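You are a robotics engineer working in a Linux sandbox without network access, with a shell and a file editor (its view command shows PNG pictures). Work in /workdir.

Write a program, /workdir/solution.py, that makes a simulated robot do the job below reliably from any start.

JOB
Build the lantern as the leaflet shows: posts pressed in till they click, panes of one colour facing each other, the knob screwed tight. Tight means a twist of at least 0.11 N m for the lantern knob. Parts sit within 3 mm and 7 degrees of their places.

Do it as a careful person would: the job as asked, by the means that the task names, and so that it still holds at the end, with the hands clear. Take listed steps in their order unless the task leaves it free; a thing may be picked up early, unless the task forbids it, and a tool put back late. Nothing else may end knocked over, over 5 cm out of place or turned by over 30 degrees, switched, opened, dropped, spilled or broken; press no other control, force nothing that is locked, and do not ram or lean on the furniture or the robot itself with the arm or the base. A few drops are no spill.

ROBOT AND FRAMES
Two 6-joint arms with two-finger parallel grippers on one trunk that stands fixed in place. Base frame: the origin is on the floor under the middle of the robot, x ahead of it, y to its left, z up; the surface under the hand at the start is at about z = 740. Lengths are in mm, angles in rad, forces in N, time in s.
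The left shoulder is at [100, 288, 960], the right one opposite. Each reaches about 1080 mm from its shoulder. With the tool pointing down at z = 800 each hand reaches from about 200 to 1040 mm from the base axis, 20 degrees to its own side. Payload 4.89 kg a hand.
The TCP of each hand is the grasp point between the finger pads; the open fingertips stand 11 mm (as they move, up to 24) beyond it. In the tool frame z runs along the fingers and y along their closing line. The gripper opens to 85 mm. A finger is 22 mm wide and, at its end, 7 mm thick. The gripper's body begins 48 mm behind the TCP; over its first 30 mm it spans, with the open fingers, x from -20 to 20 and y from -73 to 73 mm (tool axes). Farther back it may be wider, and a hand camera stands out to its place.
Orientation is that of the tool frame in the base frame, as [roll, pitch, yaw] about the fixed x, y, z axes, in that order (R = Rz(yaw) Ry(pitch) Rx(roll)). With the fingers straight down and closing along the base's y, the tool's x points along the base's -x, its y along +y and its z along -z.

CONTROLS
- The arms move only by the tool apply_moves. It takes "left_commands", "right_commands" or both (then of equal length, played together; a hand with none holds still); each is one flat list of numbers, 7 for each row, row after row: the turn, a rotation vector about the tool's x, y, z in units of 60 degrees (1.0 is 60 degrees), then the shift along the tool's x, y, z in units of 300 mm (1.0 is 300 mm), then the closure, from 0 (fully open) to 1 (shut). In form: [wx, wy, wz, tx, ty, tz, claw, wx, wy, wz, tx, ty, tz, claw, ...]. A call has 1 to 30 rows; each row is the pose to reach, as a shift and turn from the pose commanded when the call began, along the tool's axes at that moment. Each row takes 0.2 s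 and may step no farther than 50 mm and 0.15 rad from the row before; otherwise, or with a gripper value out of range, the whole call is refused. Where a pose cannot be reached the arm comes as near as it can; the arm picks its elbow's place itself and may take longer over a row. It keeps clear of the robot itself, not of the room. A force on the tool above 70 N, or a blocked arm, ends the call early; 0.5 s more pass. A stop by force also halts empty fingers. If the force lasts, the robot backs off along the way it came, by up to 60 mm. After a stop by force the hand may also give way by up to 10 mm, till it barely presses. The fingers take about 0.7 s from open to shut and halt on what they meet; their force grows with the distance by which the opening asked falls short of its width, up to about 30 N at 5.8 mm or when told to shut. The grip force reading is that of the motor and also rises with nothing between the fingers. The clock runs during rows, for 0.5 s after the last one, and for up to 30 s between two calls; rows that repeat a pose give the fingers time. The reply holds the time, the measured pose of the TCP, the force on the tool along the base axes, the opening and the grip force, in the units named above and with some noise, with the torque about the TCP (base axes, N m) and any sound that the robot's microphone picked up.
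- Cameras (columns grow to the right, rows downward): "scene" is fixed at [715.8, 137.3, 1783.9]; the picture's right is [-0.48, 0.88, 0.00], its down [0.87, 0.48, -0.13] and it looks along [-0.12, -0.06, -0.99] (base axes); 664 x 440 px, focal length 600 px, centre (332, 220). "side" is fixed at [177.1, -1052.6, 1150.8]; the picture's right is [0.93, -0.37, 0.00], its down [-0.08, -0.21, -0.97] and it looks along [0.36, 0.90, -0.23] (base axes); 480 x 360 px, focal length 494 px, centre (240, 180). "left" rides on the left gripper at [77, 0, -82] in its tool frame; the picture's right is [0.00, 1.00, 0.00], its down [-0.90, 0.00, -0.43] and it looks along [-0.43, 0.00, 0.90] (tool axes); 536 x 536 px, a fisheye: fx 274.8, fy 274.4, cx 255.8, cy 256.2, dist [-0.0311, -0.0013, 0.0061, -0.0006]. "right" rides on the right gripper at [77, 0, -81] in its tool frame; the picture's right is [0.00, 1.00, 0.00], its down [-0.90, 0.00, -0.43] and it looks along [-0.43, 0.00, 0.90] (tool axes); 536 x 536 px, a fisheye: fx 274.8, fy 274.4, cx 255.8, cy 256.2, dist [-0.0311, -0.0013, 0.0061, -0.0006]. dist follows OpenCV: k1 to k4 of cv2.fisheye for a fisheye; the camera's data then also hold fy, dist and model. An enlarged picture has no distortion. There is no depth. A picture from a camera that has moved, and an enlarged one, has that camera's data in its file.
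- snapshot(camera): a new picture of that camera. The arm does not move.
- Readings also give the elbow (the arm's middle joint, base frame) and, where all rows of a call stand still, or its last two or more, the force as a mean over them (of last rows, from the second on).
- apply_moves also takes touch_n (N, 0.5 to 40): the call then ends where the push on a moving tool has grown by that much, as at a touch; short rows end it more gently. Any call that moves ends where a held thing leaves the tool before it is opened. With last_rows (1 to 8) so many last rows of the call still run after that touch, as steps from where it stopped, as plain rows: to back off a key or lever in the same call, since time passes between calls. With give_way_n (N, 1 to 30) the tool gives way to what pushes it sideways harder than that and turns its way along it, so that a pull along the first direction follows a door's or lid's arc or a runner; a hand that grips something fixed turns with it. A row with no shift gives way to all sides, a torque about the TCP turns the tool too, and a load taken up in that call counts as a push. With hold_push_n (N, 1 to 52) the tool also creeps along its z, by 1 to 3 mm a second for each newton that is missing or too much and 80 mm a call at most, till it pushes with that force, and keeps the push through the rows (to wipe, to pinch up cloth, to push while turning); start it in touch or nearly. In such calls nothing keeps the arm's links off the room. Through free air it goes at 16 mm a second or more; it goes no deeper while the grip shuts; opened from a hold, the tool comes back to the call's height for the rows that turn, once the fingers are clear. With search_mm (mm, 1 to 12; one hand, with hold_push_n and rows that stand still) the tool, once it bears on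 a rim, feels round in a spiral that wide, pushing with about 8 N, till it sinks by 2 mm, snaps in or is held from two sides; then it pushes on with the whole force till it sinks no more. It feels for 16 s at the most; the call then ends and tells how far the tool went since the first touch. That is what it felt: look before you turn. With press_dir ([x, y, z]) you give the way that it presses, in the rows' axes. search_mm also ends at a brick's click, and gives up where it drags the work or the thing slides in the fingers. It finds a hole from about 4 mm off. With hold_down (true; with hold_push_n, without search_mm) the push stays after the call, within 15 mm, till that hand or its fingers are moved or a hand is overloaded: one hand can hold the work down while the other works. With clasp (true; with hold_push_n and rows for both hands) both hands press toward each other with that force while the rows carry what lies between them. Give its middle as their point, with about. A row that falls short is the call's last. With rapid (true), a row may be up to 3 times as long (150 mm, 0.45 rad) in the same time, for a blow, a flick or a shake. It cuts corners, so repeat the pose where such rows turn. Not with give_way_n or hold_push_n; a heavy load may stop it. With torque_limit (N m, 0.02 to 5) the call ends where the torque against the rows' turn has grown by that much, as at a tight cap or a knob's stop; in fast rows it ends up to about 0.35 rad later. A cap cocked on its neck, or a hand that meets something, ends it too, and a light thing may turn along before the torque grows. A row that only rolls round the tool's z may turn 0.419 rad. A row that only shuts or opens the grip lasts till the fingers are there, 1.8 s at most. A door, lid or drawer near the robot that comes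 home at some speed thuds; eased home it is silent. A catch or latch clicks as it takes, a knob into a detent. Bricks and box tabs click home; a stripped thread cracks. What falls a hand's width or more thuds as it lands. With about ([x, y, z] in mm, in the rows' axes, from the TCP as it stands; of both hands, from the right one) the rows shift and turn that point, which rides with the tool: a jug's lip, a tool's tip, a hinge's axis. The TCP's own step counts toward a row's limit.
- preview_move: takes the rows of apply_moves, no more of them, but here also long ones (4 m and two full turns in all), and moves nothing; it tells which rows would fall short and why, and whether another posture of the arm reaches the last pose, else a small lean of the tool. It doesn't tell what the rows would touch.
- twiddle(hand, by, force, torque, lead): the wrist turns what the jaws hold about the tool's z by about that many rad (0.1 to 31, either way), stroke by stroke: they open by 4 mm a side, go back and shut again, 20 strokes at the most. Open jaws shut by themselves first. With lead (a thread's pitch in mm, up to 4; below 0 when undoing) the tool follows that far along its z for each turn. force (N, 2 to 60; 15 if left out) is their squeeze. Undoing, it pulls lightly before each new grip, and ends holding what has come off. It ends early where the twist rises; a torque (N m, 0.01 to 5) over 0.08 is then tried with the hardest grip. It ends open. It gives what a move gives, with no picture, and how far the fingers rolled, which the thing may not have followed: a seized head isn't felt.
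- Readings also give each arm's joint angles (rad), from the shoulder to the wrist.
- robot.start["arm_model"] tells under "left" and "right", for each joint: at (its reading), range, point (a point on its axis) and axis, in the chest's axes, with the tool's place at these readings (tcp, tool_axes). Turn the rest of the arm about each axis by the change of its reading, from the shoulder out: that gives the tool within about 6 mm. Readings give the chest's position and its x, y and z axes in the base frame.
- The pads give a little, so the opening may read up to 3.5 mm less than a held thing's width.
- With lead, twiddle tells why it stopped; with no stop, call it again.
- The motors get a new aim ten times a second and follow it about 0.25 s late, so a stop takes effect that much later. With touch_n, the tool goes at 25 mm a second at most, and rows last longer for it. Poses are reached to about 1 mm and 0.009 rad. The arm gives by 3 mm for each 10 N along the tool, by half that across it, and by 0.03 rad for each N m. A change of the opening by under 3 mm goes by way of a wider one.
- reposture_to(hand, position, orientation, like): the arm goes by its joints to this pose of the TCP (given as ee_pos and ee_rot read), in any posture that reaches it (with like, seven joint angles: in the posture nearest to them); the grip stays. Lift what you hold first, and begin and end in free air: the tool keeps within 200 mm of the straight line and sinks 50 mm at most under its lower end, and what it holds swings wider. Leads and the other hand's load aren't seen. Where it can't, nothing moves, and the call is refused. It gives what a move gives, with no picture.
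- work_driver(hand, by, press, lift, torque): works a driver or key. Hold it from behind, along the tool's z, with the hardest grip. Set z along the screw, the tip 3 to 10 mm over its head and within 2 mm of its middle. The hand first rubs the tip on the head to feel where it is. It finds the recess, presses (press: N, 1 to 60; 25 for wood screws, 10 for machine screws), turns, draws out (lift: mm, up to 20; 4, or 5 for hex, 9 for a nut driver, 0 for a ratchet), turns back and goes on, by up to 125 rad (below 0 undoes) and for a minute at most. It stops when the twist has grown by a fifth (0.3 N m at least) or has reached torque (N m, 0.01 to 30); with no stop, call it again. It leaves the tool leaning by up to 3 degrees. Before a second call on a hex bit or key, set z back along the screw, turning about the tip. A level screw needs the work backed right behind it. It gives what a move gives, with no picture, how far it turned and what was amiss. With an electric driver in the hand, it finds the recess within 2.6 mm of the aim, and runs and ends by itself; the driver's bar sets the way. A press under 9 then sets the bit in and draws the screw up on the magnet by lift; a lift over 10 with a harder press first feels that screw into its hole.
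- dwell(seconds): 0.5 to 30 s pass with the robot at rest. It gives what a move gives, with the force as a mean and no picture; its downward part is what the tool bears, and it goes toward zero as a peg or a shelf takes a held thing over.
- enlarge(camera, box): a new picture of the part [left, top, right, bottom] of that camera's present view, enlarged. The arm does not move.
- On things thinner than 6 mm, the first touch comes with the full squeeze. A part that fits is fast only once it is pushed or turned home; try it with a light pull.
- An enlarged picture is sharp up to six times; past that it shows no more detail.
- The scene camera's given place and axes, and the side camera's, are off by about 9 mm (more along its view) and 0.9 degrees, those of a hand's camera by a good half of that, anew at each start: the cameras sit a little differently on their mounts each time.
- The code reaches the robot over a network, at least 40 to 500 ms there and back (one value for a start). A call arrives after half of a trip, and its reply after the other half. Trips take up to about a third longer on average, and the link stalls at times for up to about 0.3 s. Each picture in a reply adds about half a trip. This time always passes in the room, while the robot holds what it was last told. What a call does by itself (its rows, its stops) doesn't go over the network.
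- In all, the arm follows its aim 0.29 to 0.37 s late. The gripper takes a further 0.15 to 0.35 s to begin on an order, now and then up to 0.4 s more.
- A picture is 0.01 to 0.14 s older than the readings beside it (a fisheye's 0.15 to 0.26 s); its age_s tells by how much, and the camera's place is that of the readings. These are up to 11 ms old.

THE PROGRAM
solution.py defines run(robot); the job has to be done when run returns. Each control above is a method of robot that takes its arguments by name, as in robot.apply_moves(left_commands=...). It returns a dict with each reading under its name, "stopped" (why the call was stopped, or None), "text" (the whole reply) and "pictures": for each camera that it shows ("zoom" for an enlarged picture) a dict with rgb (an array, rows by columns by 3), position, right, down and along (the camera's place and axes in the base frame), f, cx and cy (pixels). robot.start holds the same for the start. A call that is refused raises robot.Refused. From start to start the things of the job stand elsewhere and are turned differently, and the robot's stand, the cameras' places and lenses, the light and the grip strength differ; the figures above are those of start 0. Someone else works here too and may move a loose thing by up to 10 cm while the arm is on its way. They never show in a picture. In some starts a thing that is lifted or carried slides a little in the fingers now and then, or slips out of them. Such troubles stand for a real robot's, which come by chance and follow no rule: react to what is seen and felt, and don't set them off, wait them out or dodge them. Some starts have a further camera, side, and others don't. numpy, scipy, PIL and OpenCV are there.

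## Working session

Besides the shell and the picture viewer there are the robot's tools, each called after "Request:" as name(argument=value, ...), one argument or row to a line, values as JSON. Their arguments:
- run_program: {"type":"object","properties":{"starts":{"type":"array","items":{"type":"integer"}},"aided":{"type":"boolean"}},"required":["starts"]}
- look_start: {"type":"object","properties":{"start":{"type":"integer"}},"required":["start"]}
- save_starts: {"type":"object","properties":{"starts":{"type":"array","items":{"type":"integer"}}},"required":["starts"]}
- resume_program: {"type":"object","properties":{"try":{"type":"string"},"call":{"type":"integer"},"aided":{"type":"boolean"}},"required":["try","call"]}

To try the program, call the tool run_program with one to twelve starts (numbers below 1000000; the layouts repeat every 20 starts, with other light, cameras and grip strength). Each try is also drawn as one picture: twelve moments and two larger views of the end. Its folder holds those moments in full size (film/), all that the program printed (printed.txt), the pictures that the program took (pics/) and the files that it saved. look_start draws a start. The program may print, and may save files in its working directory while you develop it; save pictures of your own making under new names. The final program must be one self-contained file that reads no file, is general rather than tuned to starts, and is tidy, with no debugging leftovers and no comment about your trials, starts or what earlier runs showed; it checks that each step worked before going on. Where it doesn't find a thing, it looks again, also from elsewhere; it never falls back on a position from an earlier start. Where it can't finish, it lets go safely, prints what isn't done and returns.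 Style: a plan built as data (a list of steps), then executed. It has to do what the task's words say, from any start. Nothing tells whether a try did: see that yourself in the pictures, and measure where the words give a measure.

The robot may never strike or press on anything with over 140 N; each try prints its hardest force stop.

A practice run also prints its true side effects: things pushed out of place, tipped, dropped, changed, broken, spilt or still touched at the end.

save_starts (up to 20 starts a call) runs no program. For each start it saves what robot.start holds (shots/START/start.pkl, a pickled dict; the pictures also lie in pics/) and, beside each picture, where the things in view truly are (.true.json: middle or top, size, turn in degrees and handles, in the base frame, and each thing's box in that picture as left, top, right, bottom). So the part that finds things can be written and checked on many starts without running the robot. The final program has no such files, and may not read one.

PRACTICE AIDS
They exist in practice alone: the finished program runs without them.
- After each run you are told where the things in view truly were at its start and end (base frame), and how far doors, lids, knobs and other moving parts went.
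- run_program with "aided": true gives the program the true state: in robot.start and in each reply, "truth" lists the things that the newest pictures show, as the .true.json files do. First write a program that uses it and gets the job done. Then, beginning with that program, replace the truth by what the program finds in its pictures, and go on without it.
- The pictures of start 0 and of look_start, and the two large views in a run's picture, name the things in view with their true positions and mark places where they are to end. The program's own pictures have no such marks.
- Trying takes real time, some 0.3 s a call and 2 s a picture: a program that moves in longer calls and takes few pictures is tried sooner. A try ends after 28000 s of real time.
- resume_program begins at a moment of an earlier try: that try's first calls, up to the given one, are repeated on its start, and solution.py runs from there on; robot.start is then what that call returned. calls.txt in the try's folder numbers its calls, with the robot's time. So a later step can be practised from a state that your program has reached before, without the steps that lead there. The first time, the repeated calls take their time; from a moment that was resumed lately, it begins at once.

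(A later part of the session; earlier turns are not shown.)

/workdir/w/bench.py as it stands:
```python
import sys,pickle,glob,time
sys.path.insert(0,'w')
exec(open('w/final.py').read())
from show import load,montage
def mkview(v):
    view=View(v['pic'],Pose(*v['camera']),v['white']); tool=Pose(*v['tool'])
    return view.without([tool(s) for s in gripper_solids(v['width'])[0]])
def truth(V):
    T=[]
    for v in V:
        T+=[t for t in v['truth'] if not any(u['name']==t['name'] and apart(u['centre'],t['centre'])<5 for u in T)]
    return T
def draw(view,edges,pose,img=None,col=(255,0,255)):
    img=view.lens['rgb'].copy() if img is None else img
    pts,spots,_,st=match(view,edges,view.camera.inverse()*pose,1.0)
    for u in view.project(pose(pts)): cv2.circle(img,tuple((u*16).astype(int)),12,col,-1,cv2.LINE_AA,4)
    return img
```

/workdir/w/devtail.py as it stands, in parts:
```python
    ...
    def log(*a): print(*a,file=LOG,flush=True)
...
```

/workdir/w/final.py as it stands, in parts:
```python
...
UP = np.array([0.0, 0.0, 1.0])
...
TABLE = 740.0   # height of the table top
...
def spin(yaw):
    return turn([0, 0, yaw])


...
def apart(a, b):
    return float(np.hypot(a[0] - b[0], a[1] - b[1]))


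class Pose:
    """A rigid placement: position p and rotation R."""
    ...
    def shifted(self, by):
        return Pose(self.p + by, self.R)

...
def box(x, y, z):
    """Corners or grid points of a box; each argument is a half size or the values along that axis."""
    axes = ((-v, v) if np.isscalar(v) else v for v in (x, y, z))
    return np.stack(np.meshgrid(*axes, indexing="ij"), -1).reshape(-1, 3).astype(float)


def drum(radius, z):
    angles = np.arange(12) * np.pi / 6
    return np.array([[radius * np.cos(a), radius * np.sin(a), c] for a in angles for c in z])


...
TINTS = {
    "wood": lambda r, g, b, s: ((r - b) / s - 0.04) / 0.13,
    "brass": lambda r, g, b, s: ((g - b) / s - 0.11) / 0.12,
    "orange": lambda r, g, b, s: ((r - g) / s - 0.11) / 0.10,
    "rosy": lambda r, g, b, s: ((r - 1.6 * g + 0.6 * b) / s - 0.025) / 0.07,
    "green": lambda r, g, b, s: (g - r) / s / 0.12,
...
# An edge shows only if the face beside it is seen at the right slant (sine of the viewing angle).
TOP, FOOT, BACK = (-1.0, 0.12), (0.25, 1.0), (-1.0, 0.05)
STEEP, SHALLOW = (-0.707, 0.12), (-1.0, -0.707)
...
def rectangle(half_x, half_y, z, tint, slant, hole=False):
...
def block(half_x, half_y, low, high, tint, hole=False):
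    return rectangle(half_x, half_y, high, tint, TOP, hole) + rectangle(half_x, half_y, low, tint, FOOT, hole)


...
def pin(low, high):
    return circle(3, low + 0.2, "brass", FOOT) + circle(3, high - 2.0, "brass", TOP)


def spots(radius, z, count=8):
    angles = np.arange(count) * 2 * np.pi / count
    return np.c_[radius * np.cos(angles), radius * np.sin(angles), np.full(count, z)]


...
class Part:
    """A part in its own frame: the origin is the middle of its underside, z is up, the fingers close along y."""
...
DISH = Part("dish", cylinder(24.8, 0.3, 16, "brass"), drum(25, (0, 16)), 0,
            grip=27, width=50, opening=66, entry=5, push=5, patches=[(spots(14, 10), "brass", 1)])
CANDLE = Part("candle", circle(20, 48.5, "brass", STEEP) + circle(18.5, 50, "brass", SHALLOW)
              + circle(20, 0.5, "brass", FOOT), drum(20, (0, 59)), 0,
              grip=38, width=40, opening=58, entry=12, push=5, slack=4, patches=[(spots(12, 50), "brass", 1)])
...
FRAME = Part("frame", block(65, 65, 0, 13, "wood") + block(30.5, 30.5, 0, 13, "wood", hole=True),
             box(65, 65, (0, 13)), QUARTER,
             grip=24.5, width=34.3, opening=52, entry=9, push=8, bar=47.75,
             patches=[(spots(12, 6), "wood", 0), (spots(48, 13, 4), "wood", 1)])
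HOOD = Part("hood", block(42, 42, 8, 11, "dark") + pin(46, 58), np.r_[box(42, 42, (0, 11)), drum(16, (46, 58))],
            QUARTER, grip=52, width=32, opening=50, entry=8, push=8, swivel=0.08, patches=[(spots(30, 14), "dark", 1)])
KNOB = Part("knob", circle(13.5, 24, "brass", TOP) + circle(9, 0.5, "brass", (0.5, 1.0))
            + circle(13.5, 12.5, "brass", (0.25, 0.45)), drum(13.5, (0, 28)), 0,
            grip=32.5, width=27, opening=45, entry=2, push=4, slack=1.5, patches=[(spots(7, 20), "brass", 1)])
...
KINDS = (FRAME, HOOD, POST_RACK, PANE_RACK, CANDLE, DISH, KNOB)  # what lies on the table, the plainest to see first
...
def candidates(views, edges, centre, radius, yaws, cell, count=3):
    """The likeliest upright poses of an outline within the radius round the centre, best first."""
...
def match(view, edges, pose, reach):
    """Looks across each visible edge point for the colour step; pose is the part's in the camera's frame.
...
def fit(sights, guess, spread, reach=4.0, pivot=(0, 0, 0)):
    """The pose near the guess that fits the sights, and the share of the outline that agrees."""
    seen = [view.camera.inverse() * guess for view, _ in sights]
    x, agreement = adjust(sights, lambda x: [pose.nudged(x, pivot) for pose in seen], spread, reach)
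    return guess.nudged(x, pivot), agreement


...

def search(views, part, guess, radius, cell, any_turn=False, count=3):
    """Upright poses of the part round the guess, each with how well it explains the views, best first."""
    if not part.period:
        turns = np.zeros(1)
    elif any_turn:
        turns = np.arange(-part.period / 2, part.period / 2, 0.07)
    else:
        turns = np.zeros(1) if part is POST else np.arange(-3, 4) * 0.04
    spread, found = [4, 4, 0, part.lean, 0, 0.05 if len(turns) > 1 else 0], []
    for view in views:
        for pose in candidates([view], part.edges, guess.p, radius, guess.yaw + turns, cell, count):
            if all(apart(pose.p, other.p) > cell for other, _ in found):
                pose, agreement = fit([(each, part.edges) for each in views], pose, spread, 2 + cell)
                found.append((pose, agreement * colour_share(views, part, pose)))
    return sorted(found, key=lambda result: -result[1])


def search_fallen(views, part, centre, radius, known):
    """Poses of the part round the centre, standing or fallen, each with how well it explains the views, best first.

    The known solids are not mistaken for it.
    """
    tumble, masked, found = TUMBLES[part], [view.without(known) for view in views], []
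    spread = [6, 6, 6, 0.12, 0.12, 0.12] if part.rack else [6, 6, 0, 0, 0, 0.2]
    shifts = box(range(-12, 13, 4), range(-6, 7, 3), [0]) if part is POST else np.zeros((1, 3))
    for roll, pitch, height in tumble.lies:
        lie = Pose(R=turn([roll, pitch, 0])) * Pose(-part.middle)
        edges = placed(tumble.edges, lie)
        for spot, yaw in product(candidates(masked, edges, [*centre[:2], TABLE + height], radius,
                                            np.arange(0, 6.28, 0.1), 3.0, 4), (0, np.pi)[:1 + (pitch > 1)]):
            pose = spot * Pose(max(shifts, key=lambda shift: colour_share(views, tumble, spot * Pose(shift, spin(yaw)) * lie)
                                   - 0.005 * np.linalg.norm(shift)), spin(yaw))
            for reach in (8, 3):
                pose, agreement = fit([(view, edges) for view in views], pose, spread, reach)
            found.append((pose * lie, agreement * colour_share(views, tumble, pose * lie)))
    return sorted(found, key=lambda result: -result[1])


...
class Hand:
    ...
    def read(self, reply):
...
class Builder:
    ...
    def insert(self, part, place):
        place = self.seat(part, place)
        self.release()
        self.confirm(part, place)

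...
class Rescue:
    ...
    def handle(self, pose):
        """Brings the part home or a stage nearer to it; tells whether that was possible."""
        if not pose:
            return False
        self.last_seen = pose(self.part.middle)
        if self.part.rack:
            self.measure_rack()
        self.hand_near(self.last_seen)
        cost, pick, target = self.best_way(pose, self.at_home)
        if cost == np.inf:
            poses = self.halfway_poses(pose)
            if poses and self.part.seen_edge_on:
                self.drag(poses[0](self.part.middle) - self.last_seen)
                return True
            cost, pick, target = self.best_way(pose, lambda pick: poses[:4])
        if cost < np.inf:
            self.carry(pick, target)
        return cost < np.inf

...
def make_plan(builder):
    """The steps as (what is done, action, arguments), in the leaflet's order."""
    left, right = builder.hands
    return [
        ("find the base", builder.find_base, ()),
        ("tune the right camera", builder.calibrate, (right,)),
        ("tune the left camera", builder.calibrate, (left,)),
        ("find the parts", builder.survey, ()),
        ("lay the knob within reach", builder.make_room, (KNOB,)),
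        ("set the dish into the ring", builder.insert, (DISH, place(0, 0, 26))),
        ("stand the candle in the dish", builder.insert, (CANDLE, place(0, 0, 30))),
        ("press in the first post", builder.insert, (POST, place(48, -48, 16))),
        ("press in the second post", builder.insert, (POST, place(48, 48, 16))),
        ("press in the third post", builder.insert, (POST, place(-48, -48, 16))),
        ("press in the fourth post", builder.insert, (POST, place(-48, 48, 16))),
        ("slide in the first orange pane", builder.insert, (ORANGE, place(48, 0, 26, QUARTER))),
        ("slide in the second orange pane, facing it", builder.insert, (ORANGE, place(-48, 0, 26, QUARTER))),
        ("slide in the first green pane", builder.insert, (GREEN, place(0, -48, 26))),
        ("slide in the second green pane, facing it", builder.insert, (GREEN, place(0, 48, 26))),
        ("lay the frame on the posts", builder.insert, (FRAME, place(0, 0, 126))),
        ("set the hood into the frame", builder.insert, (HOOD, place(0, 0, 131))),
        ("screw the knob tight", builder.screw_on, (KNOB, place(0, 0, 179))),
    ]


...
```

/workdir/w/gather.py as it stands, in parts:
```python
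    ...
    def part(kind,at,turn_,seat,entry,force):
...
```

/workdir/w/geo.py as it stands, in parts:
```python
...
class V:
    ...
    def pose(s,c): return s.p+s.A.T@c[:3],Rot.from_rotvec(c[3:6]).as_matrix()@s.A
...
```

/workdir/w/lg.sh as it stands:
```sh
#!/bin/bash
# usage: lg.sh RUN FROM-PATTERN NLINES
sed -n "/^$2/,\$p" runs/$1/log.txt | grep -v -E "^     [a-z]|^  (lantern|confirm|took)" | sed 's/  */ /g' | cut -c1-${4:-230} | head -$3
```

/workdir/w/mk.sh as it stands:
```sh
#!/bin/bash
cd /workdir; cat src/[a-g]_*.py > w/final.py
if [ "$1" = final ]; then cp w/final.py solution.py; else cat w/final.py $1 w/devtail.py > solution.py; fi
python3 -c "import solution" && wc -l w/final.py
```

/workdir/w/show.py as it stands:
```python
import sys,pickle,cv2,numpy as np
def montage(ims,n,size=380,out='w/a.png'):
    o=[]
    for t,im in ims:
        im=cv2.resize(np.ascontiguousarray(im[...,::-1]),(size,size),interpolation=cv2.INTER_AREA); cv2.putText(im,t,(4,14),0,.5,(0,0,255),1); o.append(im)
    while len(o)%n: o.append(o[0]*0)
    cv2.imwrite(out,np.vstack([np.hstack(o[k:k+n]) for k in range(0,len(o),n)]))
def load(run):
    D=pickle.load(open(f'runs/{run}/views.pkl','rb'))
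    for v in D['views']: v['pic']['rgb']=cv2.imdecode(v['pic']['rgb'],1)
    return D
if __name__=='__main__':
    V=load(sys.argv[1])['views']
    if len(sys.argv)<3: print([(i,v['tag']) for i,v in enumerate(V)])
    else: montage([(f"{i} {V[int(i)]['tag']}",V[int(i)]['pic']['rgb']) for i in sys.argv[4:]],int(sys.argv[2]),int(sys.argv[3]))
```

```bash
cd /workdir && grep -E -B2 -A3 "^  look \w+ v[0-9]+ q0.(4[5-9]|5[0-5]) \[" runs/01[6-9]*/log.txt runs/02[01]*/log.txt | grep -v "^--" | sed 's/  */ /g; s/runs.//; s/log.txt.//' | cut -c1-150 | grep -E -A2 -B1 "q0.(4[5-9]|5[0-5]) \[" | head -50
```

```text
019_start48/ knob [444.0 -297.1 740.0 y-0.0] true(+21.0 +50.1 +54.0 y-33.0 t0)
019_start48/ look right v129 q0.45 [482.7 -252.1 740.0 y-0.0] true(-17.7 +5.1 +54.0 y-33.0 t0)
019_start48/ #558 1750.1 apply_moves [481.4, -252.8, 789.5] F [0.9, 0.0, 1.7] w 45.2 ['touch']
019_start48/!! screw the knob tight: the fingers met something on the way to the knob
--
020_start69/set the hood into the frame (#271 t=496.3)
020_start69/ look left v86 q0.49 [669.9 111.0 740.0 y-75.1] 
020_start69/ took v87 q0.36 [670.0 109.4 740.0 y-75.0] w 31.7 hold [-2.81 0.00 51.3 r[ 0.1 -0.2 -0.2]]
020_start69/ hold v88 q0.76 [-2.33 0.16 51.9 r[ 0. 0.2 -0.2]] 
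--
021_start1/drop green pane (#242 t=490.4)
021_start1/ look left v82 q0.54 [676.4 364.2 745.0 y76.4] true(+2.6 -1.2 +0.0 y-0.4 t3)
021_start1/ #249 506.3 apply_moves [679.3, 363.1, 849.7] F [-0.1, 0.2, -0.1] w 20.4 ['touch']
021_start1/!! drop green pane: the fingers met something on the way to the green pane
--
021_start5/drop green pane (#211 t=315.3)
021_start5/ look left v65 q0.53 [428.9 316.7 745.0 y-89.7] true(-2.9 +1.3 +0.0 y-0.3 t3)
021_start5/ #219 328.5 apply_moves [426.3, 317.6, 850.4] F [0.0, 0.0, -0.9] w 20.3 ['touch']
021_start5/!! drop green pane: the fingers met something on the way to the green pane
--
021_start7/ look left v86 q0.11 MISS [564.4 234.4 745.0 y100.3]
021_start7/ look left v88 q0.55 [520.7 226.9 745.0 y-79.5] true(-1.7 -0.9 +0.0 y-0.5 t3)
021_start7/ #295 421.8 apply_moves [517.8, 226.5, 822.1] F [-0.3, 0.5, 2.2] w 20.3 ['touch']
021_start7/!! drop green pane: the fingers met something on the way to the green pane
--
021_start8/ look left v115 q0.16 MISS [618.8 280.4 745.0 y94.5]
021_start8/ look left v117 q0.47 [662.7 284.8 745.0 y-86.0] true(+4.3 +1.2 +0.0 y+1.0 t3)
021_start8/ #381 686.4 apply_moves [668.6, 286.1, 853.7] F [-0.4, -0.4, -1.1] w 20.1 ['touch']
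021_start8/!! drop green pane: the fingers met something on the way to the green pane
```

```bash
cd /workdir && python3 w/show.py 020_start69 3 420 86 87 88; w/lg.sh 020_start69 "set the hood" 9 150; grep -A9 "  survey" runs/020_start69/log.txt | grep hood
```

```text
set the hood into the frame (#271 t=496.3)
 look left v86 q0.49 [669.9 111.0 740.0 y-75.1] 
 hold v88 q0.76 [-2.33 0.16 51.9 r[ 0. 0.2 -0.2]] 
 #287 526.6 apply_moves [506.8, 42.0, 922.2] F [-0.3, -0.3, 1.4] w 31.7 ['touch']
 lowered True [ 0.2 -0.8 -0.6] 
screw the knob tight (#292 t=531.5)
 look left v92 q0.93 [683.3 13.2 740.0 y-40.1] 
 look left v93 q0.92 [683.2 13.4 740.0 y-40.1] 
 hold v95 q0.69 [-0.33 0.18 32.4 r[-0. -0. 0.]] 
     hood [662.7 108.2 740.0 y14.9]  
```

View /workdir/w/a.png

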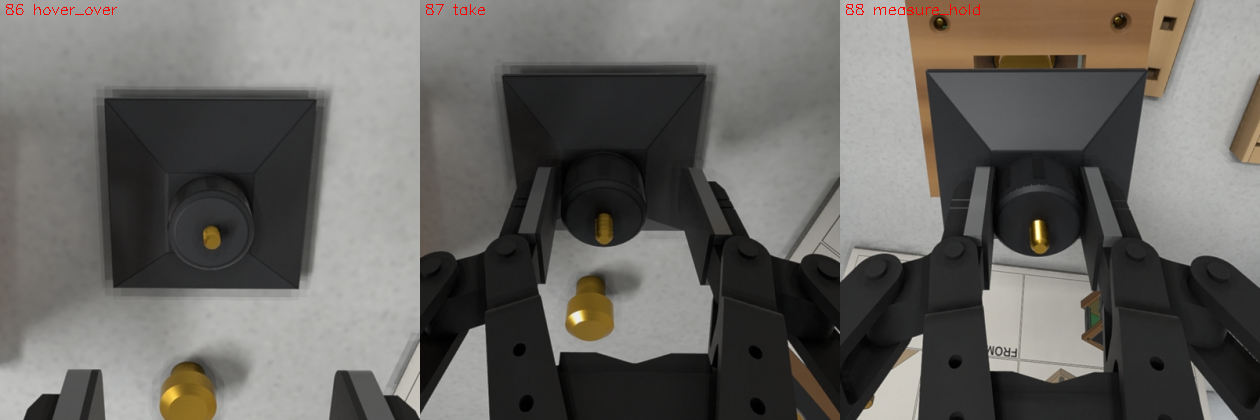

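```bash
cd /workdir && ls -d runs/0{16,17,18,19,20,21}_* | sed 's/_start/ /' | awk '{a[$1]=a[$1]" "$2} END{for(k in a) print k,a[k]}' | sort; cat > w/t14.py <<'EOF'
exec(open('w/bench.py').read())
import re,os,multiprocessing as mp
# collect hover and take views of the hood
cases=[]
for f in sorted(glob.glob('runs/0[12]*_start*/log.txt')):
    run=f.split('/')[1]
    if int(run[:3])<14 or int(run[:3])>21 or not os.path.exists(f'runs/{run}/views.pkl'): continue
    title=''; want=[]
    for l in open(f):
        if not l.startswith((' ','!!')): title=l
        m=re.match(r'  look \w+ v(\d+) q([\d.]+) \[(\S+) (\S+) (\S+) y(\S+)\]',l)
        if m and 'hood' in title: want.append((int(m[1]),float(m[2]),Pose([float(m[k]) for k in (3,4,5)],spin(np.radians(float(m[6]))))))
    if want:
        V=pickle.load(open(f'runs/{run}/views.pkl','rb'))['views']
        for i,q,p in want:
            for j in (i,i+1): V[j]['pic']['rgb']=cv2.imdecode(V[j]['pic']['rgb'],1) if V[j]['pic']['rgb'].ndim<3 else V[j]['pic']['rgb']
            cases.append((run,q,(p.p,p.R),V[i],V[i+1]))
pickle.dump(cases,open('w/hood.pkl','wb')); print(len(cases))
EOF
python3 w/t14.py; cat > w/t15.py <<'EOF'
exec(open('w/bench.py').read())
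cases=pickle.load(open('w/hood.pkl','rb'))
base=TINTS['dark']
variants={'base':base,
 'low':lambda r,g,b,s:(0.62-1.5*r+0.5*b)/0.4,
 'log':lambda r,g,b,s:np.log(0.8/np.clip(1.5*r-0.5*b,0.12,None))/1.2}
for name,f in variants.items():
    TINTS['dark']=f; out=[]
    for run,q,p,v,v2 in cases:
        p=Pose(*p); view=mkview(v); pose,a=search([view],HOOD,p.shifted([2,-2,0]),20,1.0)[0]
        pose2,b=fit([(mkview(v2),HOOD.edges)],pose,[1,1,0,0,0,.005],2.5)
        out.append((round(a,2),round(b,2),run,(pose.p-p.p)[:2].round(1)))
    out.sort(key=lambda o:o[0]); print(name,np.mean([o[0] for o in out]).round(3),np.mean([o[1] for o in out]).round(3),out[:4],sorted(o[1] for o in out)[:5])
EOF
python3 w/t15.py
```

```text
runs/016  40 41 43 45 47 52 57 58
runs/017  41
runs/018  41
runs/019  42 44 46 48 49 50 51 53 54 55 56 59
runs/020  60 61 62 63 64 65 66 67 68 69 70 71
runs/021  0 1 2 3 4 5 6 7 8 9
42
base 0.869 0.629 [(0.49, 0.36, '020_start69', array([-0.,  0.])), (0.84, 0.67, '020_start65', array([-0.,  0.])), (0.84, 0.68, '021_start4', array([-0.,  0.])), (0.85, 0.57, '019_start51', array([-0.,  0.]))] [0.01, 0.36, 0.57, 0.58, 0.59]
low 0.87 0.631 [(0.76, 0.46, '019_start54', array([4.5, 0.6])), (0.81, 0.61, '019_start46', array([-0.,  0.])), (0.83, 0.65, '019_start59', array([-0., -0.])), (0.84, 0.67, '020_start65', array([-0.,  0.]))] [0.01, 0.46, 0.57, 0.58, 0.59]
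log 0.857 0.599 [(0.75, 0.61, '019_start54', array([-0.1,  0. ])), (0.81, 0.6, '019_start46', array([-0.1, -0. ])), (0.81, 0.58, '020_start61', array([-0.2,  0.1])), (0.81, 0.61, '020_start62', array([-0.1, -0. ]))] [0.01, 0.53, 0.54, 0.54, 0.55]
```

```bash
cd /workdir && cat > w/t15.py <<'EOF'
exec(open('w/bench.py').read())
cases=pickle.load(open('w/hood.pkl','rb'))
ims=[]
for run,q,p,v,v2 in cases:
    if run not in('019_start54','020_start69','019_start46'): continue
    p=Pose(*p); view=mkview(v); print(run,q,[t['centre'] for t in v['truth'] if 'hood' in t['name']],p.p)
    for c in candidates([view],HOOD.edges,p.p+[2,-2,0],20,p.yaw+np.arange(-3,4)*.04,1.0,3):
        print('   ',(c.p-p.p)[:2].round(1),[( (lambda r:((r[0].p-p.p)[:2].round(1).tolist(),round(r[1],2)))(fit([(view,HOOD.edges)],c,[4,4,0,0,0,.05],reach))) for reach in (3,6)])
    ims.append((run,draw(view,HOOD.edges,p)))
montage(ims,3,500)
EOF
python3 w/t15.py
```

```text
019_start46 0.89 [[455.0, -202.0, 769.0]] [ 455.3 -202.4  740. ]
    [0. 0.] [([-0.0, 0.0], 0.89), ([-0.0, 0.0], 0.88)]
    [6. 3.] [([3.8, 2.0], 0.78), ([3.8, 2.0], 0.78)]
    [-6. -3.] [([-2.1, -1.0], 0.58), ([-2.2, -1.1], 0.57)]
019_start54 0.87 [[413.0, -366.0, 769.0]] [ 412.8 -365.5  740. ]
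    [0. 0.] [([-0.0, 0.0], 0.87), ([-0.0, 0.0], 0.87)]
    [6. 1.] [([4.5, 0.6], 0.78), ([-0.0, 0.0], 0.87)]
    [-10.  -1.] [([-11.3, -1.3], 0.42), ([-2.3, -0.2], 0.59)]
020_start69 0.49 [] [669.9 111.  740. ]
    [-5. -2.] [([-4.7, -2.1], 0.39), ([-5.0, -1.3], 0.85)]
    [-1.  3.] [([-0.0, 0.0], 0.49), ([-0.0, 0.0], 0.49)]
    [-11.   1.] [([-9.2, 1.4], 0.26), ([-5.0, -1.3], 0.85)]
```

View /workdir/w/a.png

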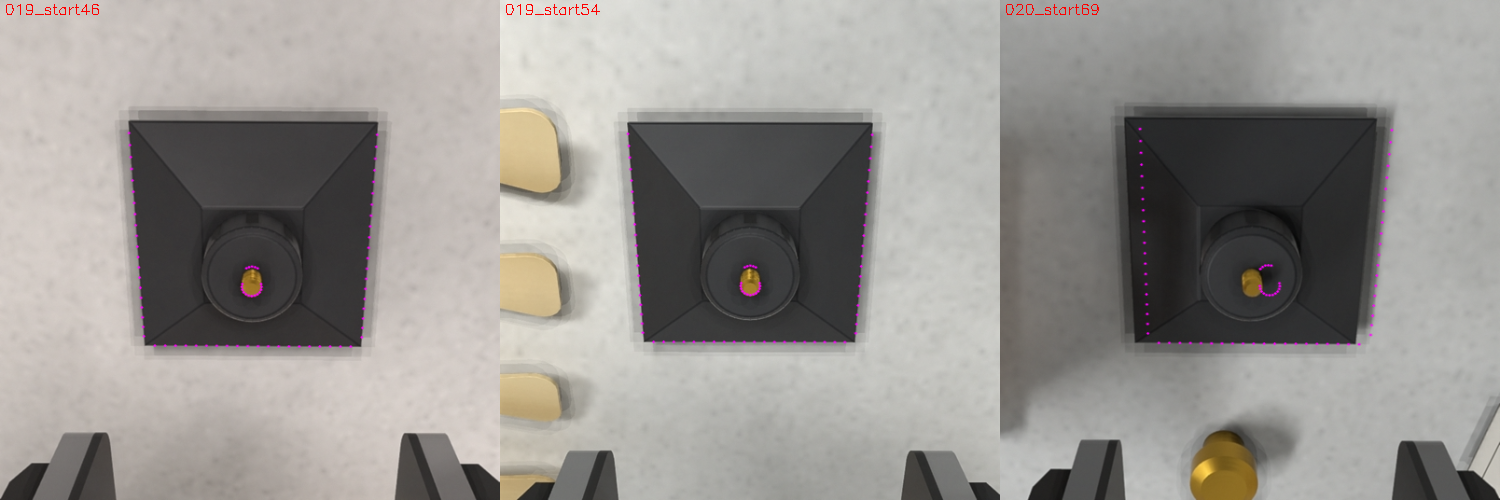

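```bash
cd /workdir && cat > w/t15.py <<'EOF'
exec(open('w/bench.py').read())
cases=pickle.load(open('w/hood.pkl','rb'))
E0=HOOD.edges
E1=rectangle(42,42,11,"dark",BACK)+rectangle(42,42,8,"dark",(0.05,1.0))+pin(46,58)
src=open('w/final.py').read()
s0=src[src.index('def search(views'):src.index('def search_fallen')]
rng=np.random.default_rng(0)
for name,E,code in (('base',E0,s0),('edge',E1,s0),('edge+reach',E1,s0.replace('spread, 2 + cell)','spread, 2 + cell if part.rack else 6)'))):
    HOOD.edges=E; exec(code); out=[]
    for run,q,p,v,v2 in cases:
        p=Pose(*p); view=mkview(v); F=search([view],HOOD,Pose(p.p+[*rng.normal(0,3,2),0],spin(p.yaw+rng.normal(0,.03))),20,1.0); pose,a=F[0]
        pose2,b=fit([(mkview(v2),HOOD.edges)],pose,[1,1,0,0,0,.005],2.5)
        second=max([x for o,x in F if apart(o.p,pose.p)>2],default=0)
        out.append((round(a,2),round(b,2),run,(pose.p-p.p)[:2].round(1),a-second))
    out.sort(key=lambda o:o[0]); print(name,np.mean([o[0] for o in out]).round(3),np.mean([o[1] for o in out]).round(3),[o[:4] for o in out[:2]],sorted(o[1] for o in out)[:4],'margin',np.round(sorted(o[4] for o in out)[:4],2),[o[2:4] for o in out if abs(o[3]).max()>1])
EOF
python3 w/t15.py
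```

```text
base 0.87 0.629 [(0.53, 0.36, '020_start69', array([-8.3, -2.2])), (0.84, 0.67, '020_start65', array([-0.,  0.]))] [0.01, 0.36, 0.57, 0.58] margin [0.04 0.07 0.07 0.07] [('020_start69', array([-8.3, -2.2]))]
edge 0.864 0.642 [(0.41, 0.33, '020_start69', array([-9. ,  0.5])), (0.8, 0.6, '020_start61', array([ 0.6, -0.3]))] [0.01, 0.33, 0.6, 0.62] margin [0.01 0.16 0.19 0.2 ] [('020_start69', array([-9. ,  0.5]))]
edge+reach 0.872 0.649 [(0.8, 0.6, '020_start61', array([ 0.6, -0.3])), (0.8, 0.66, '020_start69', array([-4.8, -2. ]))] [0.01, 0.6, 0.62, 0.63] margin [0.2  0.22 0.22 0.22] [('020_start69', array([-4.8, -2. ]))]
```

```bash
cd /workdir && python3 - <<'EOF'
import sys; sys.path.insert(0,'w'); from ed import *
sub('b','''HOOD = Part("hood", block(42, 42, 8, 11, "dark") + pin(46, 58), np.r_[box(42, 42, (0, 11)), drum(16, (46, 58))],
            QUARTER, grip=52, width=32, opening=50, entry=8, push=8, swivel=0.08, patches=[(spots(30, 14), "dark", 1)])''',
'''HOOD = Part("hood", rectangle(42, 42, 11, "dark", BACK) + rectangle(42, 42, 8, "dark", FRONT) + pin(46, 58),
            np.r_[box(42, 42, (0, 11)), drum(16, (46, 58))], QUARTER,
            grip=52, width=32, opening=50, entry=8, push=8, swivel=0.08, patches=[(spots(30, 14), "dark", 1)])''')
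sub('b','TOP, FOOT, BACK = (-1.0, 0.12), (0.25, 1.0), (-1.0, 0.05)','TOP, FOOT, BACK, FRONT = (-1.0, 0.12), (0.25, 1.0), (-1.0, 0.05), (0.05, 1.0)')
sub('c','pose, spread, 2 + cell)','pose, spread, 3 if part.rack else 6)')
sub('f','''        self.last_seen = pose(self.part.middle)
        if self.part.rack:''','''        pose = pose.shifted(UP * max(0, TABLE + self.part.width / 2 - pose(self.part.middle)[2]))
        self.last_seen = pose(self.part.middle)
        if self.part.rack:''')
EOF
w/mk.sh; cat > w/t16.py <<'EOF'
exec(open('w/bench.py').read())
import re,os,collections,multiprocessing as mp
src=open('w/final.py').read()
s1=src[src.index('def search(views'):src.index('def search_fallen')]
exec(s1.replace('def search(','def search0(').replace('3 if part.rack else 6','2 + cell'))
N={'dish':DISH,'candle in':CANDLE,'frame on':FRAME,'hood':HOOD,'knob':KNOB}
def job(f):
    run=f.split('/')[1]; V=load(run)['views']; title=''; out=[]; rng=np.random.default_rng(1)
    for l in open(f):
        if not l.startswith((' ','!!')): title=l
        part=next((p for k,p in [*N.items()][::-1] if k in title),None)
        m=re.match(r'  look \w+ v(\d+) q([\d.]+) \[(\S+) (\S+) (\S+) y(\S+)\]',l)
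        if m and part:
            p=Pose([float(m[k]) for k in (3,4,5)],spin(np.radians(float(m[6]))))
            pose,a=search([mkview(V[int(m[1])])],part,Pose(p.p+[*rng.normal(0,3,2),0],spin(p.yaw+rng.normal(0,.03))),20,1.0)[0]
            out.append(('hover '+part.name,a,float(m[2]),apart(pose.p,p.p),run))
        m=re.match(r'  survey v(\d+)',l)
        if m and title.startswith('find the parts'):
            i=int(m[1]); views=[mkview(v) for v in V[i-3:i+1]]
            for kind in KINDS:
                A,B=[fn(views,kind,Pose([560,0,TABLE]),420,3.0,any_turn=True,count=5) for fn in (search,search0)]
                out.append(('survey '+kind.name,A[0][1],B[0][1],apart(A[0][0].p,B[0][0].p),run))
    return out
fs=sorted(glob.glob('runs/019*/log.txt')+glob.glob('runs/020*/log.txt'))
def work(fs,k): pickle.dump(sum(map(job,fs),[]),open(f'w/t16_{k}.pkl','wb'))
ps=[mp.Process(target=work,args=(fs[k::2],k)) for k in range(2)]; [p.start() for p in ps];[p.join() for p in ps]
R=collections.defaultdict(list)
for k in range(2):
    for r in pickle.load(open(f'w/t16_{k}.pkl','rb')): R[r[0]].append(r[1:])
for k,v in R.items(): print(k,len(v),'new %.2f/%.2f old %.2f/%.2f'%(min(x[0] for x in v),np.mean([x[0] for x in v]),min(x[1] for x in v),np.mean([x[1] for x in v])),[(x[3],round(x[2],1),round(x[0],2),round(x[1],2)) for x in v if x[2]>1.5])
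EOF
timeout 570 python3 w/t16.py
```

```text
1538 w/final.py
survey frame 24 new 0.57/0.65 old 0.57/0.65 []
survey hood 24 new 0.61/0.71 old 0.61/0.71 []
survey post holder 24 new 0.41/0.56 old 0.41/0.56 []
survey pane holder 24 new 0.33/0.45 old 0.33/0.45 []
survey candle 24 new 0.46/0.62 old 0.36/0.61 [('019_start53', 6.3, 0.46, 0.36)]
survey dish 24 new 0.35/0.44 old 0.35/0.44 []
survey knob 24 new 0.40/0.52 old 0.40/0.51 [('019_start55', 2.7, 0.46, 0.41), ('020_start65', 2.0, 0.57, 0.57)]
hover knob 50 new 0.47/0.93 old 0.45/0.92 [('019_start48', 2.4, 0.47, 0.45)]
hover dish 26 new 0.94/0.98 old 0.94/0.98 []
hover candle 26 new 0.87/0.94 old 0.88/0.94 []
hover frame 24 new 0.67/0.75 old 0.66/0.75 []
hover hood 25 new 0.80/0.87 old 0.49/0.86 [('020_start69', 5.2, 0.8, 0.49)]
```

```bash
cd /workdir && mkdir -p keep/031 && cp src/*.py keep/031/ && w/mk.sh
```

```text
1538 w/final.py
```

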